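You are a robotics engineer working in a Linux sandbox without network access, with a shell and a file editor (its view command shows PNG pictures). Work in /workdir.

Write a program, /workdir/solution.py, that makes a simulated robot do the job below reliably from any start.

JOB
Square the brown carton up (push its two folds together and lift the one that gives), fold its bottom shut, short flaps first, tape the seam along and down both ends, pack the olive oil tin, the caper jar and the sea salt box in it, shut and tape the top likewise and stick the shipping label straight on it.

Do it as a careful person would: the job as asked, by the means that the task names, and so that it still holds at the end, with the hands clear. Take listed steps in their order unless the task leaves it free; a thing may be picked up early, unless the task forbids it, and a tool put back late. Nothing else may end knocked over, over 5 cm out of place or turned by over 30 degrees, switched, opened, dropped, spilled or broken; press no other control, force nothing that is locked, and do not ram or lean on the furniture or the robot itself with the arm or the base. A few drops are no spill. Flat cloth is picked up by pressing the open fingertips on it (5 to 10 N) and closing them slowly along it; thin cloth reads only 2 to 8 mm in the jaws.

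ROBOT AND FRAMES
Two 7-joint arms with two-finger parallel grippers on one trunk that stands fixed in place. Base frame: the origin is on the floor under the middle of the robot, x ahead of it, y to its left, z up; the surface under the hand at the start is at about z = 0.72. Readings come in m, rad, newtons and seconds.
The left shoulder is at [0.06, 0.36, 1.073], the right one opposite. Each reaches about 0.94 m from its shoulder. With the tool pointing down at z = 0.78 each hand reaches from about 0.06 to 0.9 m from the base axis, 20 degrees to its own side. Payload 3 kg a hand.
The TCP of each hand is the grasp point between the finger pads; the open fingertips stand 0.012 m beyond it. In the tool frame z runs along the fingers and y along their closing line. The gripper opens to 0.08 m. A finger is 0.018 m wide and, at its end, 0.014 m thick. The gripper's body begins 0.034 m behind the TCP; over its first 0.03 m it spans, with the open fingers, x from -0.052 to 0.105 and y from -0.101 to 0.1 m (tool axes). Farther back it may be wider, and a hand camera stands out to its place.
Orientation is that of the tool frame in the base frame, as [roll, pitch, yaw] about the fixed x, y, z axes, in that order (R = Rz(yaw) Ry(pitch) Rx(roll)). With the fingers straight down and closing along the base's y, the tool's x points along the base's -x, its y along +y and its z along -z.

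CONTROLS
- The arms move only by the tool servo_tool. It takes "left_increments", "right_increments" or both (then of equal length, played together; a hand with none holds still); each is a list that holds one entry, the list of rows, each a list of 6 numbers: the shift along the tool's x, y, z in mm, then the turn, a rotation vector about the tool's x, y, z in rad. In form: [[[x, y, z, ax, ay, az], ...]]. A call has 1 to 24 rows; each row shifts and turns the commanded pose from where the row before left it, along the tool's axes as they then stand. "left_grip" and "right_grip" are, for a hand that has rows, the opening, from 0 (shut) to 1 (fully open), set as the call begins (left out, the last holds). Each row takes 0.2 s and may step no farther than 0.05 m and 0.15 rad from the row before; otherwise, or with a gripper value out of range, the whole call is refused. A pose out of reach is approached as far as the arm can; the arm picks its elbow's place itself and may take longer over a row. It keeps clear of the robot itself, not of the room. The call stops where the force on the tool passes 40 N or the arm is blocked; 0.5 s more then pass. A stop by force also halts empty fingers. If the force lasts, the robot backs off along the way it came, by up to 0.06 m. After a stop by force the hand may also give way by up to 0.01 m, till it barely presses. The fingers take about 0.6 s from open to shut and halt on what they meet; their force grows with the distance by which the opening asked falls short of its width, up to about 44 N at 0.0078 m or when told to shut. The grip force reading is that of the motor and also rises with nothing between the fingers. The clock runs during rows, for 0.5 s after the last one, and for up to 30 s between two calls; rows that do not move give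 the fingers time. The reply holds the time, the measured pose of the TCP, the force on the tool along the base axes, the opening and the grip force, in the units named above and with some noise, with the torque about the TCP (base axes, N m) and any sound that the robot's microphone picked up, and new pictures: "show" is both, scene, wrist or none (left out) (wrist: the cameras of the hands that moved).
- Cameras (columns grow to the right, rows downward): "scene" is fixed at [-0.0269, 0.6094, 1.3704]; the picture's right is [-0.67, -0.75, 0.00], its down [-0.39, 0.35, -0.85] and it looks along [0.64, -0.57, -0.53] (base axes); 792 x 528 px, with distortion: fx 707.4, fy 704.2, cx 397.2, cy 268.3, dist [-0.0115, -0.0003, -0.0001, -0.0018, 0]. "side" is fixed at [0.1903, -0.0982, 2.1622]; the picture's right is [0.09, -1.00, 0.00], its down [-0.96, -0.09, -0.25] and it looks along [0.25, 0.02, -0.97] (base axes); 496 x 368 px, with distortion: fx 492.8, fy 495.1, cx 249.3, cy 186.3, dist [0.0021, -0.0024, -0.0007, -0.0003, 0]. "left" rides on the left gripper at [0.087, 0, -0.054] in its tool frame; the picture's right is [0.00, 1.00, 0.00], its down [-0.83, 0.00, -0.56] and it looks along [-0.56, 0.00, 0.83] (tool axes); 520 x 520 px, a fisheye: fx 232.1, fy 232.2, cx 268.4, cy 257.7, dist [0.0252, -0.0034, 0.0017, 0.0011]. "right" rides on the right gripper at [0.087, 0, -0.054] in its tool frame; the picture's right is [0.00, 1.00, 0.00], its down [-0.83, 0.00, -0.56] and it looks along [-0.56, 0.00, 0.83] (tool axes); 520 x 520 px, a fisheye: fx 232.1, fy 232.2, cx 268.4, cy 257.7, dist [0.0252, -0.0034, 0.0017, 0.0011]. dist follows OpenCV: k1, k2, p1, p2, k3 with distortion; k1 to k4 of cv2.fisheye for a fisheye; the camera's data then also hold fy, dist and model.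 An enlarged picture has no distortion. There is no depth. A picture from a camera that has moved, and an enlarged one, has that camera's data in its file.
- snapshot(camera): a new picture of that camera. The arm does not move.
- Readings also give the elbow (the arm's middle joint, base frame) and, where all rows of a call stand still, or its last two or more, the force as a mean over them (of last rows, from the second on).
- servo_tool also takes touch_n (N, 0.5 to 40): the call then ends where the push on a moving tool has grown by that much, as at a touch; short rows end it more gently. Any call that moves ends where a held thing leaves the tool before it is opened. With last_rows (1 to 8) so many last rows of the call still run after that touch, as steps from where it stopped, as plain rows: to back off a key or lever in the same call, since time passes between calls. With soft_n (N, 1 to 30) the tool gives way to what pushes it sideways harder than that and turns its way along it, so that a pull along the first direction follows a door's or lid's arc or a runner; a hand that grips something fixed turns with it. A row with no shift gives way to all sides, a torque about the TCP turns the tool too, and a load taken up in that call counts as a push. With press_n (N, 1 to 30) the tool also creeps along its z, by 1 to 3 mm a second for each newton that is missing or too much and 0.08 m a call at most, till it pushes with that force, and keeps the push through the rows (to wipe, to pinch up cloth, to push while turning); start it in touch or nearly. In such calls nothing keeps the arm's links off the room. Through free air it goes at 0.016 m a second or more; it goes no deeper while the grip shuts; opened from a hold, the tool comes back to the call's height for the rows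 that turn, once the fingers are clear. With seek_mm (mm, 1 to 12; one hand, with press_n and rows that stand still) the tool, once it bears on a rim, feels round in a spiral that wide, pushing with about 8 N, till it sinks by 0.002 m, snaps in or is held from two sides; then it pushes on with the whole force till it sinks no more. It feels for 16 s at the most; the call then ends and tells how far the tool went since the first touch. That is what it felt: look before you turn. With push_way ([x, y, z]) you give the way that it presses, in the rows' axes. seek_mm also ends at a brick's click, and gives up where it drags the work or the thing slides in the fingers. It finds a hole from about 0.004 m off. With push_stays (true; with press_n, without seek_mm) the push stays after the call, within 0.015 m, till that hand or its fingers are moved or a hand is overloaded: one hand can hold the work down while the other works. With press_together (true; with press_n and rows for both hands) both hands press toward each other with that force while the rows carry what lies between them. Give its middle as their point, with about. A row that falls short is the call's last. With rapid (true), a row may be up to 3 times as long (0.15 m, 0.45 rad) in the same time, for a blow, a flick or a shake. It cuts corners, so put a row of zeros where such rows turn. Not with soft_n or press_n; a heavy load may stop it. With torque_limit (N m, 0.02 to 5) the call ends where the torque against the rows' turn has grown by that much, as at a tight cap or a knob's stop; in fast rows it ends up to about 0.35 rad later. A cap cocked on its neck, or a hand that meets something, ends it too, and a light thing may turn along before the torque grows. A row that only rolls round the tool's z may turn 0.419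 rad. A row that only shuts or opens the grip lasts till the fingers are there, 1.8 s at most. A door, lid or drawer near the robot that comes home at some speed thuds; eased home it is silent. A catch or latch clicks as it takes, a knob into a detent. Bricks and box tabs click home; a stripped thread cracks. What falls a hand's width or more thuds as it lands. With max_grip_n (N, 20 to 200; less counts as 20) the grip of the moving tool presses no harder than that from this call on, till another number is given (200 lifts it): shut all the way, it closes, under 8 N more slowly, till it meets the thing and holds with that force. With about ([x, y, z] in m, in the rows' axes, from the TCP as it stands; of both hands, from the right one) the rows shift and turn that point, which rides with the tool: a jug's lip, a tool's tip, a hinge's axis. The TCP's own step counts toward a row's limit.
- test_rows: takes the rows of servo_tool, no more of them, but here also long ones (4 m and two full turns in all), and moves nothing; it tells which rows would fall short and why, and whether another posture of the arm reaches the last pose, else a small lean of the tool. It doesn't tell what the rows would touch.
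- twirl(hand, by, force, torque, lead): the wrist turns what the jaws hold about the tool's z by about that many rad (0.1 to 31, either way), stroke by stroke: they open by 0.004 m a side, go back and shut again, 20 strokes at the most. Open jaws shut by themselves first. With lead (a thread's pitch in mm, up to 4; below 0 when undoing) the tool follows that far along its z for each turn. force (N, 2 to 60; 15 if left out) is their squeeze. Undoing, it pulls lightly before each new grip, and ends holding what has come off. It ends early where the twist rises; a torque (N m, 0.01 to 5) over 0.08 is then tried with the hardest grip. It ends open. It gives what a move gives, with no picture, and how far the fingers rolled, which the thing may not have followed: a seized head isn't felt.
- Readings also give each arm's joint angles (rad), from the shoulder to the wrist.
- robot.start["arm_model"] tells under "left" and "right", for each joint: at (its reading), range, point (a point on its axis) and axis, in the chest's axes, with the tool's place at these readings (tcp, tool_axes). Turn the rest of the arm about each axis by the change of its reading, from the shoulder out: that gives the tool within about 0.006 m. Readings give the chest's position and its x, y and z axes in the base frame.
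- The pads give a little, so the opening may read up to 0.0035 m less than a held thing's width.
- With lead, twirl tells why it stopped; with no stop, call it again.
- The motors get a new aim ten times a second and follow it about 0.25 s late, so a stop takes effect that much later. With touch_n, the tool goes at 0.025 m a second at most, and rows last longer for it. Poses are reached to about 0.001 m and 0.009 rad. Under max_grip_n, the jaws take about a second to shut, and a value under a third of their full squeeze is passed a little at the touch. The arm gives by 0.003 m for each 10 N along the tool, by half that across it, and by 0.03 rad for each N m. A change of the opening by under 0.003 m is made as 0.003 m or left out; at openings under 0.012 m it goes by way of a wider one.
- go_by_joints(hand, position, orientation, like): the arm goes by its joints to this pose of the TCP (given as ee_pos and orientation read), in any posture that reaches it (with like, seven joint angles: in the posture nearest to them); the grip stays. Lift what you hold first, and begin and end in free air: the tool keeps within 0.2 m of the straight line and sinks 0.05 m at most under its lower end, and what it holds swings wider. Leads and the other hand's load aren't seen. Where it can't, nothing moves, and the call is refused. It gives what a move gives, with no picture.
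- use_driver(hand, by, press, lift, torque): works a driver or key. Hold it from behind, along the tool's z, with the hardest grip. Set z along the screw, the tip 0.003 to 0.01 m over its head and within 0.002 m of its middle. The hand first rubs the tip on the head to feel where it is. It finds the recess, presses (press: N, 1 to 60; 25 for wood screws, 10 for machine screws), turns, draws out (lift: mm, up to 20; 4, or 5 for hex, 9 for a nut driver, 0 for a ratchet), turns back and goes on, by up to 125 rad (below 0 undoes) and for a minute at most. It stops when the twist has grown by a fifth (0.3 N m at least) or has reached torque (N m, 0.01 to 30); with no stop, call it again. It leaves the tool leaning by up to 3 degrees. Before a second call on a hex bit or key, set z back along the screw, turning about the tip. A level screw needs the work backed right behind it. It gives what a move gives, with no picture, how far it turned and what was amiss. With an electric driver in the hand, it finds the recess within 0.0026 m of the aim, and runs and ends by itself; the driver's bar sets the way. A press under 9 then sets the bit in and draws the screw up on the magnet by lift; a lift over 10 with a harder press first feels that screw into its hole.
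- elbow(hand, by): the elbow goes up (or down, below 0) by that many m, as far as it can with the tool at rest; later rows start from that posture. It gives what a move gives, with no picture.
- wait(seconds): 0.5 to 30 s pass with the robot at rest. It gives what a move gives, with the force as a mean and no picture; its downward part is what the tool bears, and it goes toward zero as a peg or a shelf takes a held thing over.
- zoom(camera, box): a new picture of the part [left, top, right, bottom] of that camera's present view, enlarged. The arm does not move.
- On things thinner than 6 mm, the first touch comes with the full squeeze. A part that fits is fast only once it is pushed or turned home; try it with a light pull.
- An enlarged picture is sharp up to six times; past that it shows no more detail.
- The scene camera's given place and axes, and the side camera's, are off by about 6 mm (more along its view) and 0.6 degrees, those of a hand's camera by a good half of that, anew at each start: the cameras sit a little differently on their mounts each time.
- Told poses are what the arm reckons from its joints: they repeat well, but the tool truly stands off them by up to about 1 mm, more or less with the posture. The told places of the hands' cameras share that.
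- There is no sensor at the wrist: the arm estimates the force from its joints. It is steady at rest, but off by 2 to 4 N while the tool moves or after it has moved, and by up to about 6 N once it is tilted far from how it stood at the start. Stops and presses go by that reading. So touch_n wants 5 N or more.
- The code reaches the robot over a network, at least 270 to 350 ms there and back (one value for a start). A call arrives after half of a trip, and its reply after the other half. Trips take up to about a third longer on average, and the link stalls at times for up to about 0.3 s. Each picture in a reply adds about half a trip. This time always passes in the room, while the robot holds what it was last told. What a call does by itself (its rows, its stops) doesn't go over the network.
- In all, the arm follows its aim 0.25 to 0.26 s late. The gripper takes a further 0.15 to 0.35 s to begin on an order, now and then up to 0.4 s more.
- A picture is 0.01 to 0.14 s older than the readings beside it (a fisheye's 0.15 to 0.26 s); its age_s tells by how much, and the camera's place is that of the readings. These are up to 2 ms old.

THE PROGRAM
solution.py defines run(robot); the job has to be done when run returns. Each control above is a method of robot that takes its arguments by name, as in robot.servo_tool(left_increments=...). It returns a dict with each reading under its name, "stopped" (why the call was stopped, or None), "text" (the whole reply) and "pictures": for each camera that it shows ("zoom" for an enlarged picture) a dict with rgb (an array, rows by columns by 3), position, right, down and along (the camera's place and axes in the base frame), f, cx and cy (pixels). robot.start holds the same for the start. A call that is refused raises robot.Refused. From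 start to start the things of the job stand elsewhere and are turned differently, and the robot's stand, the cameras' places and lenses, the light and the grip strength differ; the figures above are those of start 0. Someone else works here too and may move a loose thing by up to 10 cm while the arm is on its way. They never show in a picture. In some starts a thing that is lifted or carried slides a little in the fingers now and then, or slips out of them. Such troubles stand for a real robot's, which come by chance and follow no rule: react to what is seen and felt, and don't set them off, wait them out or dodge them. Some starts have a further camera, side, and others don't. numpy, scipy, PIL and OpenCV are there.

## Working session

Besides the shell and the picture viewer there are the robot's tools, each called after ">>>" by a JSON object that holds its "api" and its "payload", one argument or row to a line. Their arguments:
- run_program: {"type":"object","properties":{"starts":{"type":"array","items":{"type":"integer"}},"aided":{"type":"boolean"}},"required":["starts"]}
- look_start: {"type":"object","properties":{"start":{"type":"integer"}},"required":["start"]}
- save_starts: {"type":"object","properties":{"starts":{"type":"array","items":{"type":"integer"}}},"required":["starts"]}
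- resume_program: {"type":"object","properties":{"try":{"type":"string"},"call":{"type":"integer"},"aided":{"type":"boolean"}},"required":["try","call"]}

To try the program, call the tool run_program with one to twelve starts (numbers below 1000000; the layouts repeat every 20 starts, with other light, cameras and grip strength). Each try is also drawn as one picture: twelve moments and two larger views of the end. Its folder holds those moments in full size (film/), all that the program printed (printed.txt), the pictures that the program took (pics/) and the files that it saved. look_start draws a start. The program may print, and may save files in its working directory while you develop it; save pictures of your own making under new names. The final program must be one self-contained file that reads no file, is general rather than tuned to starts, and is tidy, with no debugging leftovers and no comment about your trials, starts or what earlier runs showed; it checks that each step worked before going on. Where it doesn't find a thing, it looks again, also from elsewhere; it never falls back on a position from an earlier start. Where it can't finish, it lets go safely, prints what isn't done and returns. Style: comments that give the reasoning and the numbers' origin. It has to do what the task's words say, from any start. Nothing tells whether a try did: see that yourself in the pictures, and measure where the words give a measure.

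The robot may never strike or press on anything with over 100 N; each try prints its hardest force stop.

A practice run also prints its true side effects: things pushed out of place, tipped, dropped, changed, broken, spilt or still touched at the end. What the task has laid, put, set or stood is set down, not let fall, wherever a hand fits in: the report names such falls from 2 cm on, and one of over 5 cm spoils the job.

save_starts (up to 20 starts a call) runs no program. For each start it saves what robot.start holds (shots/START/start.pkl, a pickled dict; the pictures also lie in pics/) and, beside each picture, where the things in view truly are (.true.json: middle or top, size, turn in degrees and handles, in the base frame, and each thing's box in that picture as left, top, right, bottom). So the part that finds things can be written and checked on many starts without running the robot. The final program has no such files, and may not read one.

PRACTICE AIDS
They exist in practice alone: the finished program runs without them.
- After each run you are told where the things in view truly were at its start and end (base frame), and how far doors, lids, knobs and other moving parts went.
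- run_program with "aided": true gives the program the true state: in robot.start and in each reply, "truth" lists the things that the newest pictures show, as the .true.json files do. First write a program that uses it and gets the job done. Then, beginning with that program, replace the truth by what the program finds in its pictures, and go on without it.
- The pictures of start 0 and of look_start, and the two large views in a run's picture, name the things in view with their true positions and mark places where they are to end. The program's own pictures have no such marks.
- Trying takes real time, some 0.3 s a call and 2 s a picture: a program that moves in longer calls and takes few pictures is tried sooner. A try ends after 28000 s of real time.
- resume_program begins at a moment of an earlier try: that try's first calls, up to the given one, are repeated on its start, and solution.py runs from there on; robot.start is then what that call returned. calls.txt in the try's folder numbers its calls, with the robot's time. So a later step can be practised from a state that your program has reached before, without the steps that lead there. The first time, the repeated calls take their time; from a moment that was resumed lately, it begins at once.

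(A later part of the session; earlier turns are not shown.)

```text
truly, at the start (base frame, m): brown carton middle [0.468, -0.225, 0.722], turned -90.0 degrees; olive oil tin middle [0.466, 0.073, 0.74], turned -24.0 degrees; brown carton inside top [0.423, -0.225, 0.793], turned -90.0 degrees; caper jar middle [0.403, -0.058, 0.753], turned 127.0 degrees; sea salt box middle [0.663, 0.035, 0.74], turned 92.0 degrees; shipping label middle [0.693, -0.145, 0.795], turned -90.0 degrees; brown carton back top flap middle [0.554, -0.365, 0.731], turned to 0.0 degrees (shut 90.0, open 0.0); brown carton right top flap middle [0.55, -0.4, 0.724], turned to -0.0 degrees (shut 90.0, open 0.0); brown carton back wall middle [0.468, -0.365, 0.731], turned to 178.0 degrees (shut 90.0, open 0.0); yellow stopper middle [0.633, 0.165, 0.733], turned -90.0 degrees; brown carton right wall middle [0.468, -0.4, 0.724], turned to 2.0 degrees (shut 90.0, open 0.0); oil cruet middle [0.633, 0.24, 0.767], turned -90.0 degrees; blue lid middle [0.548, 0.165, 0.732], turned -90.0 degrees; red tape gun middle [0.502, -0.576, 0.749], turned 10.0 degrees; label feeder middle [0.719, -0.145, 0.757], turned -90.0 degrees; brown carton back bottom flap middle [0.382, -0.365, 0.731], turned to 0.0 degrees (shut 90.0, open 0.0)
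truly, at the end (base frame, m): brown carton middle [0.397, -0.15, 0.772], turned 43.0 degrees; olive oil tin middle [0.467, -0.182, 0.747], turned -137.0 degrees; brown carton inside top [0.446, -0.202, 0.728], turned 43.0 degrees; caper jar middle [0.396, -0.248, 0.76], turned 70.0 degrees; sea salt box middle [0.452, -0.194, 0.786], turned 43.0 degrees; shipping label middle [0.693, -0.145, 0.795], turned -90.0 degrees; brown carton front top flap middle [0.396, -0.149, 0.859], turned to -3.5 degrees (shut 90.0, open 0.0); brown carton right top flap middle [0.506, -0.147, 0.842], turned to 50.6 degrees (shut 90.0, open 0.0); brown carton back top flap middle [0.5, -0.252, 0.859], turned to -1.9 degrees (shut 90.0, open 0.0); brown carton left top flap middle [0.391, -0.254, 0.84], turned to 55.0 degrees (shut 90.0, open 0.0); brown carton right wall middle [0.526, -0.128, 0.772], turned to 88.0 degrees (shut 90.0, open 0.0); brown carton back wall middle [0.499, -0.252, 0.772], turned to 92.0 degrees (shut 90.0, open 0.0); brown carton left wall middle [0.371, -0.274, 0.772], turned to 88.0 degrees (shut 90.0, open 0.0); brown carton right bottom flap middle [0.501, -0.153, 0.725], turned to 89.7 degrees (shut 90.0, open 0.0); brown carton front bottom flap middle [0.422, -0.176, 0.722], turned to 90.0 degrees (shut 90.0, open 0.0); brown carton back bottom flap middle [0.475, -0.226, 0.722], turned to 90.0 degrees (shut 90.0, open 0.0)
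truly, parts that move: brown carton back top flap turns from 90 (shut) to 0 (open) degrees: 0 at the start, -138.4 to 23.2 on the way, -1.9 at the end; brown carton right top flap turns from 90 (shut) to 0 (open) degrees: -0 at the start, -4.1 to 97.4 on the way, 50.6 at the end; brown carton back wall turns from 90 (shut) to 0 (open) degrees: 178 at the start, 80.8 to 178 on the way, 92 at the end; brown carton right wall turns from 90 (shut) to 0 (open) degrees: 2 at the start, 2 to 99.2 on the way, 88 at the end; brown carton back bottom flap turns from 90 (shut) to 0 (open) degrees: 0 at the start, -1.3 to 90.3 on the way, 90 at the end; brown carton left bottom flap turns from 90 (shut) to 0 (open) degrees: 0 at the start, 0 to 145.4 on the way, 89.7 at the end; brown carton front bottom flap turns from 90 (shut) to 0 (open) degrees: 0 at the start, -0.4 to 90.4 on the way, 90 at the end; brown carton left wall turns from 90 (shut) to 0 (open) degrees: 2 at the start, 2 to 99.2 on the way, 88 at the end

start 10: the program ran to its end; ended at 303 s after 126 calls; force stops 0; side effects: none; picture: runs/074_start10/film.png
truly, at the start (base frame, m): brown carton middle [0.37, -0.022, 0.722], turned -97.0 degrees; olive oil tin middle [0.323, 0.198, 0.74], turned -58.0 degrees; brown carton inside top [0.325, -0.017, 0.793], turned -97.0 degrees; caper jar middle [0.515, 0.251, 0.753], turned 34.0 degrees; sea salt box middle [0.532, 0.127, 0.74], turned 140.0 degrees; shipping label middle [0.607, -0.014, 0.795], turned -85.0 degrees; yellow stopper middle [0.583, 0.365, 0.733], turned -90.0 degrees; oil cruet middle [0.583, 0.44, 0.767], turned -90.0 degrees; blue lid middle [0.498, 0.365, 0.732], turned -90.0 degrees; salt pot middle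 [0.498, 0.44, 0.743], turned -90.0 degrees; green lid middle [0.413, 0.365, 0.732], turned -90.0 degrees; oregano pot middle [0.413, 0.44, 0.743], turned -90.0 degrees; tray leaflet middle [0.807, 0.53, 0.853], turned -90.0 degrees; brown carton back top flap middle [0.438, -0.172, 0.731], turned to 0.0 degrees (shut 90.0, open 0.0); label feeder middle [0.633, -0.012, 0.757], turned -85.0 degrees; brown carton right top flap middle [0.43, -0.206, 0.724], turned to -0.0 degrees (shut 90.0, open 0.0)
truly, at the end (base frame, m): olive oil tin middle [0.318, 0.194, 0.74], turned -57.0 degrees; brown carton inside top [0.325, -0.017, 0.793], turned -97.0 degrees; caper jar middle [0.515, 0.251, 0.753], turned 34.0 degrees; sea salt box middle [0.532, 0.127, 0.74], turned 140.0 degrees; shipping label middle [0.607, -0.014, 0.795], turned -85.0 degrees; brown carton left bottom flap middle [0.292, 0.022, 0.728], turned to 0.0 degrees (shut 90.0, open 0.0); black lid middle [0.328, 0.365, 0.732], turned -90.0 degrees; brown carton left wall middle [0.374, 0.012, 0.728], turned to 2.0 degrees (shut 90.0, open 0.0); green lid middle [0.413, 0.365, 0.732], turned -90.0 degrees; brown carton front bottom flap middle [0.284, -0.012, 0.722], turned to 0.0 degrees (shut 90.0, open 0.0); brown carton left top flap middle [0.456, 0.002, 0.728], turned to 0.0 degrees (shut 90.0, open 0.0); pepper pot middle [0.328, 0.44, 0.743], turned -90.0 degrees; blue lid middle [0.498, 0.365, 0.732], turned -90.0 degrees; oregano pot middle [0.413, 0.44, 0.743], turned -90.0 degrees
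truly, parts that move: brown carton back top flap turns from 90 (shut) to 0 (open) degrees: 0 at the start, 0 to 0 on the way, 0 at the end; brown carton right top flap turns from 90 (shut) to 0 (open) degrees: -0 at the start, -0 to -0 on the way, -0 at the end; brown carton left bottom flap turns from 90 (shut) to 0 (open) degrees: 0 at the start, 0 to 0 on the way, 0 at the end; brown carton front bottom flap turns from 90 (shut) to 0 (open) degrees: 0 at the start, 0 to 0 on the way, 0 at the end; brown carton left wall turns from 90 (shut) to 0 (open) degrees: 2 at the start, 2 to 2 on the way, 2 at the end; brown carton back bottom flap turns from 90 (shut) to 0 (open) degrees: 0 at the start, 0 to 0 on the way, 0 at the end; brown carton left top flap turns from 90 (shut) to 0 (open) degrees: 0 at the start, 0 to 0 on the way, 0 at the end; brown carton back wall turns from 90 (shut) to 0 (open) degrees: 178 at the start, 178 to 178 on the way, 178 at the end

start 11: the program ran to its end; ended at 730 s after 351 calls; force stops 0; side effects: caper jar was let fall 5 cm into its place; picture: runs/074_start11/film.png
truly, at the start (base frame, m): brown carton middle [0.539, -0.195, 0.722], turned -81.0 degrees; olive oil tin middle [0.415, 0.056, 0.74], turned 41.0 degrees; brown carton inside top [0.494, -0.202, 0.793], turned -81.0 degrees; caper jar middle [0.682, 0.094, 0.753], turned -97.0 degrees; sea salt box middle [0.558, 0.041, 0.74], turned -124.0 degrees; shipping label middle [0.715, -0.05, 0.795], turned -101.0 degrees; brown carton back wall middle [0.56, -0.334, 0.731], turned to 178.0 degrees (shut 90.0, open 0.0); brown carton right wall middle [0.565, -0.369, 0.724], turned to 2.0 degrees (shut 90.0, open 0.0); red tape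 gun middle [0.553, -0.511, 0.749], turned 8.0 degrees; brown carton right bottom flap middle [0.484, -0.381, 0.724], turned to -0.0 degrees (shut 90.0, open 0.0); brown carton back bottom flap middle [0.474, -0.347, 0.731], turned to 0.0 degrees (shut 90.0, open 0.0); brown carton right top flap middle [0.647, -0.356, 0.724], turned to -0.0 degrees (shut 90.0, open 0.0); brown carton back top flap middle [0.645, -0.321, 0.731], turned to 0.0 degrees (shut 90.0, open 0.0); blue lid middle [0.548, 0.215, 0.732], turned -90.0 degrees; green lid middle [0.463, 0.215, 0.732], turned -90.0 degrees; salt pot middle [0.548, 0.29, 0.743], turned -90.0 degrees
truly, at the end (base frame, m): brown carton middle [0.45, -0.223, 0.772], turned 32.0 degrees; olive oil tin middle [0.522, -0.264, 0.747], turned 30.0 degrees; brown carton inside top [0.488, -0.284, 0.728], turned 32.0 degrees; caper jar middle [0.43, -0.317, 0.753], turned -61.0 degrees; sea salt box middle [0.558, 0.041, 0.74], turned -124.0 degrees; shipping label middle [0.715, -0.05, 0.795], turned -101.0 degrees; oil cruet middle [0.633, 0.29, 0.767], turned -90.0 degrees; yellow stopper middle [0.633, 0.215, 0.733], turned -90.0 degrees; blue lid middle [0.548, 0.215, 0.732], turned -90.0 degrees; salt pot middle [0.548, 0.29, 0.743], turned -90.0 degrees; tray leaflet middle [0.857, 0.38, 0.853], turned -90.0 degrees; brown carton back top flap middle [0.549, -0.371, 0.833], turned to -73.8 degrees (shut 90.0, open 0.0); brown carton left top flap middle [0.4, -0.34, 0.855], turned to 0.0 degrees (shut 90.0, open 0.0); red tape gun middle [0.554, -0.508, 0.749], turned 8.0 degrees; green lid middle [0.463, 0.215, 0.732], turned -90.0 degrees; oregano pot middle [0.463, 0.29, 0.743], turned -90.0 degrees
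truly, parts that move: brown carton back wall turns from 90 (shut) to 0 (open) degrees: 178 at the start, 81.1 to 178 on the way, 91.8 at the end; brown carton right wall turns from 90 (shut) to 0 (open) degrees: 2 at the start, 2 to 98.9 on the way, 88.2 at the end; brown carton right bottom flap turns from 90 (shut) to 0 (open) degrees: -0 at the start, -0 to 146.9 on the way, 89.8 at the end; brown carton back bottom flap turns from 90 (shut) to 0 (open) degrees: 0 at the start, -1.3 to 90.3 on the way, 90.1 at the end; brown carton right top flap turns from 90 (shut) to 0 (open) degrees: -0 at the start, -4.1 to 1.3 on the way, -0.5 at the end; brown carton back top flap turns from 90 (shut) to 0 (open) degrees: 0 at the start, -138.5 to 1.5 on the way, -73.8 at the end; brown carton left bottom flap turns from 90 (shut) to 0 (open) degrees: 0 at the start, 0 to 139.2 on the way, 89.8 at the end; brown carton left wall turns from 90 (shut) to 0 (open) degrees: 2 at the start, 2 to 98.9 on the way, 88.2 at the end

start 12: the program ran to its end; ended at 769 s after 357 calls; force stops 0; side effects: caper jar was let fall 5 cm into its place; picture: runs/074_start12/film.png
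truly, at the start (base frame, m): brown carton middle [0.407, -0.107, 0.722], turned -105.0 degrees; olive oil tin middle [0.447, 0.099, 0.74], turned -6.0 degrees; brown carton inside top [0.364, -0.096, 0.793], turned -105.0 degrees; caper jar middle [0.635, 0.132, 0.753], turned -163.0 degrees; sea salt box middle [0.415, 0.229, 0.74], turned 17.0 degrees; shipping label middle [0.612, 0.018, 0.795], turned -97.0 degrees; brown carton left top flap middle [0.496, -0.095, 0.728], turned to 0.0 degrees (shut 90.0, open 0.0); brown carton front top flap middle [0.491, -0.13, 0.722], turned to 0.0 degrees (shut 90.0, open 0.0); oil cruet middle [0.583, 0.39, 0.767], turned -90.0 degrees; yellow stopper middle [0.583, 0.315, 0.733], turned -90.0 degrees; blue lid middle [0.498, 0.315, 0.732], turned -90.0 degrees; brown carton back top flap middle [0.454, -0.265, 0.731], turned to 0.0 degrees (shut 90.0, open 0.0); salt pot middle [0.498, 0.39, 0.743], turned -90.0 degrees; brown carton left wall middle [0.417, -0.073, 0.728], turned to 2.0 degrees (shut 90.0, open 0.0); label feeder middle [0.638, 0.015, 0.757], turned -97.0 degrees; green lid middle [0.413, 0.315, 0.732], turned -90.0 degrees
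truly, at the end (base frame, m): brown carton middle [0.326, -0.032, 0.772], turned 55.0 degrees; olive oil tin middle [0.408, -0.043, 0.747], turned 52.0 degrees; brown carton inside top [0.384, -0.073, 0.728], turned 55.0 degrees; caper jar middle [0.341, -0.122, 0.753], turned 142.0 degrees; sea salt box middle [0.415, 0.229, 0.74], turned 17.0 degrees; shipping label middle [0.612, 0.018, 0.795], turned -97.0 degrees; brown carton right top flap middle [0.447, 0.016, 0.855], turned to -0.2 degrees (shut 90.0, open 0.0); yellow stopper middle [0.583, 0.315, 0.733], turned -90.0 degrees; oil cruet middle [0.583, 0.39, 0.767], turned -90.0 degrees; blue lid middle [0.498, 0.315, 0.732], turned -90.0 degrees; label feeder middle [0.638, 0.015, 0.757], turned -97.0 degrees; salt pot middle [0.498, 0.39, 0.743], turned -90.0 degrees; brown carton right wall middle [0.447, 0.016, 0.772], turned to 88.5 degrees (shut 90.0, open 0.0); tray leaflet middle [0.807, 0.48, 0.853], turned -90.0 degrees; green lid middle [0.413, 0.315, 0.732], turned -90.0 degrees; red tape gun middle [0.52, -0.402, 0.749], turned 14.0 degrees
truly, parts that move: brown carton left top flap turns from 90 (shut) to 0 (open) degrees: 0 at the start, 0 to 0.1 on the way, 0.1 at the end; brown carton front top flap turns from 90 (shut) to 0 (open) degrees: 0 at the start, -143.9 to 4.3 on the way, -76.8 at the end; brown carton back top flap turns from 90 (shut) to 0 (open) degrees: 0 at the start, -139.6 to 1.4 on the way, -74.5 at the end; brown carton left wall turns from 90 (shut) to 0 (open) degrees: 2 at the start, 2 to 98.8 on the way, 88.5 at the end; brown carton left bottom flap turns from 90 (shut) to 0 (open) degrees: 0 at the start, 0 to 139.2 on the way, 89.8 at the end; brown carton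 front bottom flap turns from 90 (shut) to 0 (open) degrees: 0 at the start, -0.1 to 90.4 on the way, 90.2 at the end; brown carton back bottom flap turns from 90 (shut) to 0 (open) degrees: 0 at the start, -1.3 to 90.3 on the way, 90.2 at the end; brown carton back wall turns from 90 (shut) to 0 (open) degrees: 178 at the start, 81.2 to 178 on the way, 91.5 at the end

start 14: the program ran to its end; ended at 877 s after 402 calls; force stops 0; side effects: none; picture: runs/074_start14/film.png
truly, at the start (base frame, m): brown carton middle [0.484, -0.116, 0.722], turned -90.0 degrees; olive oil tin middle [0.385, 0.138, 0.74], turned -69.0 degrees; brown carton inside top [0.439, -0.116, 0.793], turned -90.0 degrees; caper jar middle [0.311, -0.001, 0.753], turned 151.0 degrees; sea salt box middle [0.618, 0.133, 0.74], turned 62.0 degrees; shipping label middle [0.669, -0.01, 0.795], turned -77.0 degrees; brown carton back top flap middle [0.571, -0.255, 0.731], turned to 0.0 degrees (shut 90.0, open 0.0); brown carton right top flap middle [0.567, -0.29, 0.724], turned to -0.0 degrees (shut 90.0, open 0.0); brown carton back wall middle [0.485, -0.255, 0.731], turned to 178.0 degrees (shut 90.0, open 0.0); brown carton right wall middle [0.485, -0.291, 0.724], turned to 2.0 degrees (shut 90.0, open 0.0); carton leaflet middle [0.76, -0.351, 0.853], turned -91.0 degrees; red tape gun middle [0.479, -0.462, 0.749], turned 11.0 degrees; yellow stopper middle [0.583, 0.265, 0.733], turned -90.0 degrees; oil cruet middle [0.583, 0.34, 0.767], turned -90.0 degrees; brown carton right bottom flap middle [0.402, -0.291, 0.724], turned to -0.0 degrees (shut 90.0, open 0.0); brown carton back bottom flap middle [0.398, -0.256, 0.731], turned to 0.0 degrees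 (shut 90.0, open 0.0)
truly, at the end (base frame, m): brown carton middle [0.454, -0.163, 0.772], turned 35.0 degrees; olive oil tin middle [0.518, -0.205, 0.747], turned -146.0 degrees; brown carton inside top [0.494, -0.223, 0.728], turned 35.0 degrees; caper jar middle [0.438, -0.259, 0.775], turned 73.0 degrees; sea salt box middle [0.504, -0.214, 0.786], turned -145.0 degrees; shipping label middle [0.669, -0.01, 0.795], turned -77.0 degrees; brown carton front top flap middle [0.453, -0.162, 0.859], turned to -2.5 degrees (shut 90.0, open 0.0); brown carton right top flap middle [0.563, -0.176, 0.843], turned to 48.3 degrees (shut 90.0, open 0.0); brown carton back top flap middle [0.54, -0.279, 0.859], turned to -1.3 degrees (shut 90.0, open 0.0); brown carton left top flap middle [0.431, -0.265, 0.842], turned to 50.5 degrees (shut 90.0, open 0.0); brown carton right wall middle [0.585, -0.161, 0.772], turned to 87.8 degrees (shut 90.0, open 0.0); brown carton back wall middle [0.539, -0.279, 0.772], turned to 92.2 degrees (shut 90.0, open 0.0); brown carton left wall middle [0.409, -0.282, 0.772], turned to 87.8 degrees (shut 90.0, open 0.0); brown carton right bottom flap middle [0.556, -0.182, 0.725], turned to 89.7 degrees (shut 90.0, open 0.0); brown carton front bottom flap middle [0.474, -0.193, 0.722], turned to 90.0 degrees (shut 90.0, open 0.0); brown carton back bottom flap middle [0.519, -0.249, 0.722], turned to 90.0 degrees (shut 90.0, open 0.0)
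truly, parts that move: brown carton back top flap turns from 90 (shut) to 0 (open) degrees: 0 at the start, -137.7 to 23.8 on the way, -1.3 at the end; brown carton right top flap turns from 90 (shut) to 0 (open) degrees: -0 at the start, -3.8 to 93.7 on the way, 48.3 at the end; brown carton back wall turns from 90 (shut) to 0 (open) degrees: 178 at the start, 81.2 to 178 on the way, 92.2 at the end; brown carton right wall turns from 90 (shut) to 0 (open) degrees: 2 at the start, 2 to 98.8 on the way, 87.8 at the end; brown carton right bottom flap turns from 90 (shut) to 0 (open) degrees: -0 at the start, -0 to 139.3 on the way, 89.7 at the end; brown carton back bottom flap turns from 90 (shut) to 0 (open) degrees: 0 at the start, -1.3 to 90.4 on the way, 90 at the end; brown carton left bottom flap turns from 90 (shut) to 0 (open) degrees: 0 at the start, 0 to 146.6 on the way, 89.7 at the end; brown carton left wall turns from 90 (shut) to 0 (open) degrees: 2 at the start, 2 to 98.8 on the way, 87.8 at the end

start 15: the program ran to its end; ended at 843 s after 390 calls; force stops 0; side effects: none; picture: runs/074_start15/film.png
truly, at the start (base frame, m): brown carton middle [0.549, -0.057, 0.722], turned -105.0 degrees; olive oil tin middle [0.543, 0.179, 0.74], turned -160.0 degrees; brown carton inside top [0.506, -0.045, 0.793], turned -105.0 degrees; caper jar middle [0.679, 0.097, 0.753], turned 161.0 degrees; sea salt box middle [0.836, 0.061, 0.74], turned -172.0 degrees; shipping label middle [0.753, -0.163, 0.795], turned -70.0 degrees; black lid middle [0.478, 0.265, 0.732], turned -90.0 degrees; pepper pot middle [0.478, 0.34, 0.743], turned -90.0 degrees; brown carton back wall middle [0.511, -0.192, 0.731], turned to 178.0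 degrees (shut 90.0, open 0.0); green lid middle [0.563, 0.265, 0.732], turned -90.0 degrees; oregano pot middle [0.563, 0.34, 0.743], turned -90.0 degrees; brown carton back bottom flap middle [0.428, -0.169, 0.731], turned to 0.0 degrees (shut 90.0, open 0.0); brown carton right wall middle [0.502, -0.226, 0.724], turned to 2.0 degrees (shut 90.0, open 0.0); brown carton right bottom flap middle [0.422, -0.204, 0.724], turned to -0.0 degrees (shut 90.0, open 0.0); brown carton back top flap middle [0.594, -0.215, 0.731], turned to 0.0 degrees (shut 90.0, open 0.0); brown carton right top flap middle [0.581, -0.248, 0.724], turned to -0.0 degrees (shut 90.0, open 0.0)
truly, at the end (base frame, m): brown carton middle [0.456, -0.131, 0.772], turned 33.0 degrees; olive oil tin middle [0.526, -0.173, 0.747], turned -144.0 degrees; brown carton inside top [0.495, -0.191, 0.728], turned 33.0 degrees; caper jar middle [0.424, -0.201, 0.753], turned 66.0 degrees; sea salt box middle [0.794, 0.145, 0.74], turned -130.0 degrees; shipping label middle [0.753, -0.163, 0.795], turned -70.0 degrees; yellow stopper middle [0.733, 0.265, 0.733], turned -90.0 degrees; oil cruet middle [0.733, 0.34, 0.767], turned -90.0 degrees; blue lid middle [0.648, 0.265, 0.732], turned -90.0 degrees; salt pot middle [0.648, 0.34, 0.743], turned -90.0 degrees; green lid middle [0.563, 0.265, 0.732], turned -90.0 degrees; oregano pot middle [0.563, 0.34, 0.743], turned -90.0 degrees; brown carton right top flap middle [0.588, -0.13, 0.855], turned to -1.1 degrees (shut 90.0, open 0.0); black lid middle [0.478, 0.265, 0.732], turned -90.0 degrees; pepper pot middle [0.478, 0.34, 0.743], turned -90.0 degrees
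truly, parts that move: brown carton back wall turns from 90 (shut) to 0 (open) degrees: 178 at the start, 81.3 to 178 on the way, 92.8 at the end; brown carton back bottom flap turns from 90 (shut) to 0 (open) degrees: 0 at the start, -1.3 to 90.3 on the way, 90.1 at the end; brown carton right wall turns from 90 (shut) to 0 (open) degrees: 2 at the start, 2 to 98.7 on the way, 87.2 at the end; brown carton right bottom flap turns from 90 (shut) to 0 (open) degrees: -0 at the start, -0 to 133.8 on the way, 89.8 at the end; brown carton back top flap turns from 90 (shut) to 0 (open) degrees: 0 at the start, -137.3 to 1.5 on the way, -73 at the end; brown carton right top flap turns from 90 (shut) to 0 (open) degrees: -0 at the start, -3.9 to 1.3 on the way, -1.1 at the end; brown carton left bottom flap turns from 90 (shut) to 0 (open) degrees: 0 at the start, 0 to 149.8 on the way, 89.8 at the end; brown carton front bottom flap turns from 90 (shut) to 0 (open) degrees: 0 at the start, -0.4 to 90.3 on the way, 90.1 at the end
```

```bash
cd /workdir; wc -l dev/src/*.py; dev/G 74 0 3
```

```text
   214 dev/src/a_base.py
   180 dev/src/b_arms.py
   377 dev/src/c_vision.py
   239 dev/src/d_poses.py
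   368 dev/src/e_room.py
   754 dev/src/f_job.py
   140 dev/src/z_debug.py
  2272 total
== 074_start0
[4] #86
moving it to where it is taped: the carton seems to have been moved
  TROUBLE1 #89 shift_to_station:1840 hover:1533 check_carton:2230 check_carton:1529
[5] #113
  gun lifted handle (-15.0,0.4,-1.2) centre (85.2,17.3,-1.0) ff44 o22.0
  gun after handle (-15.3,0.7,-1.3) centre (85.8,17.3,-1.1) ff44 o22.0
  tape (1.000,0.068,0.066) v175l
[9] #231
  #252 moved olive oil tin (420,186,740)->(477,-116,747) yaw-138.0 tilt3
[10] #253
  #274 moved caper jar (762,175,753)->(411,-186,760) yaw166.0 tilt0
[11] #275
  #296 moved sea salt box (631,162,740)->(467,-127,786) yaw45.0 tilt3
[13] #310
  REFUSED go_by_joints was refused: it found no way there; nothing moved
  #327 servo left hand out of reach, approached as far as the arm can: row 7 (row 7: the arm would meet the other arm; short by 0.02 m and 0.017 rad)
folding the short top flaps: a pose was out of reach
  TROUBLE2 #327 fold_top_short:1894 see_carton:1496 views_round:1458 ease:389 go:365 move:354
  REFUSED go_by_joints was refused: it found no way there; nothing moved
  TROUBLE3 #331 find_carton:1507 views_round:1458 ease:389 go:365 move:354
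  REFUSED go_by_joints was refused: it found no way there; nothing moved
  REFUSED go_by_joints was refused: it found no way there; nothing moved
FAILED #342 Trouble('folding the short top flaps failed 4 times')
run:2266 do:1417
== 074_start3
[1] #8
  #30 moved caper jar (479,-16,753)->(479,16,753) yaw133.0 tilt0
[5] #118
  gun lifted handle (-15.3,-0.7,0.5) centre (86.0,16.5,-0.9) ff23 o22.1
  gun after handle (-13.7,-0.1,-1.7) centre (87.4,16.0,0.4) ff23 o22.1
  tape (1.000,0.066,0.066) v180l
[7] #205
  #228 moved sea salt box (794,11,740)->(766,29,740) yaw-108.0 tilt0
[9] #254
  #276 moved olive oil tin (469,108,740)->(469,-190,747) yaw-137.0 tilt3
[10] #277
  #298 moved caper jar (479,16,753)->(400,-255,760) yaw101.0 tilt0
[11] #299
  #320 moved sea salt box (766,29,740)->(457,-202,786) yaw-138.0 tilt3
[12] #321
  #323 moved red tape gun (603,-514,749)->(605,-508,749) yaw13.0 tilt0
[13] #334
  REFUSED go_by_joints was refused: it found no way there; nothing moved
  #351 servo left hand out of reach, approached as far as the arm can: row 10 (row 10: the arm would meet the other arm; short by 0.013 m and 0.017 rad)
folding the short top flaps: a pose was out of reach
  TROUBLE1 #351 fold_top_short:1894 see_carton:1496 views_round:1458 ease:389 go:365 move:354
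  REFUSED go_by_joints was refused: it found no way there; nothing moved
  TROUBLE2 #355 find_carton:1507 views_round:1458 ease:389 go:365 move:354
  REFUSED go_by_joints was refused: it found no way there; nothing moved
  REFUSED go_by_joints was refused: it found no way there; nothing moved
FAILED #366 Trouble('folding the short top flaps failed 4 times')
run:2266 do:1417
```

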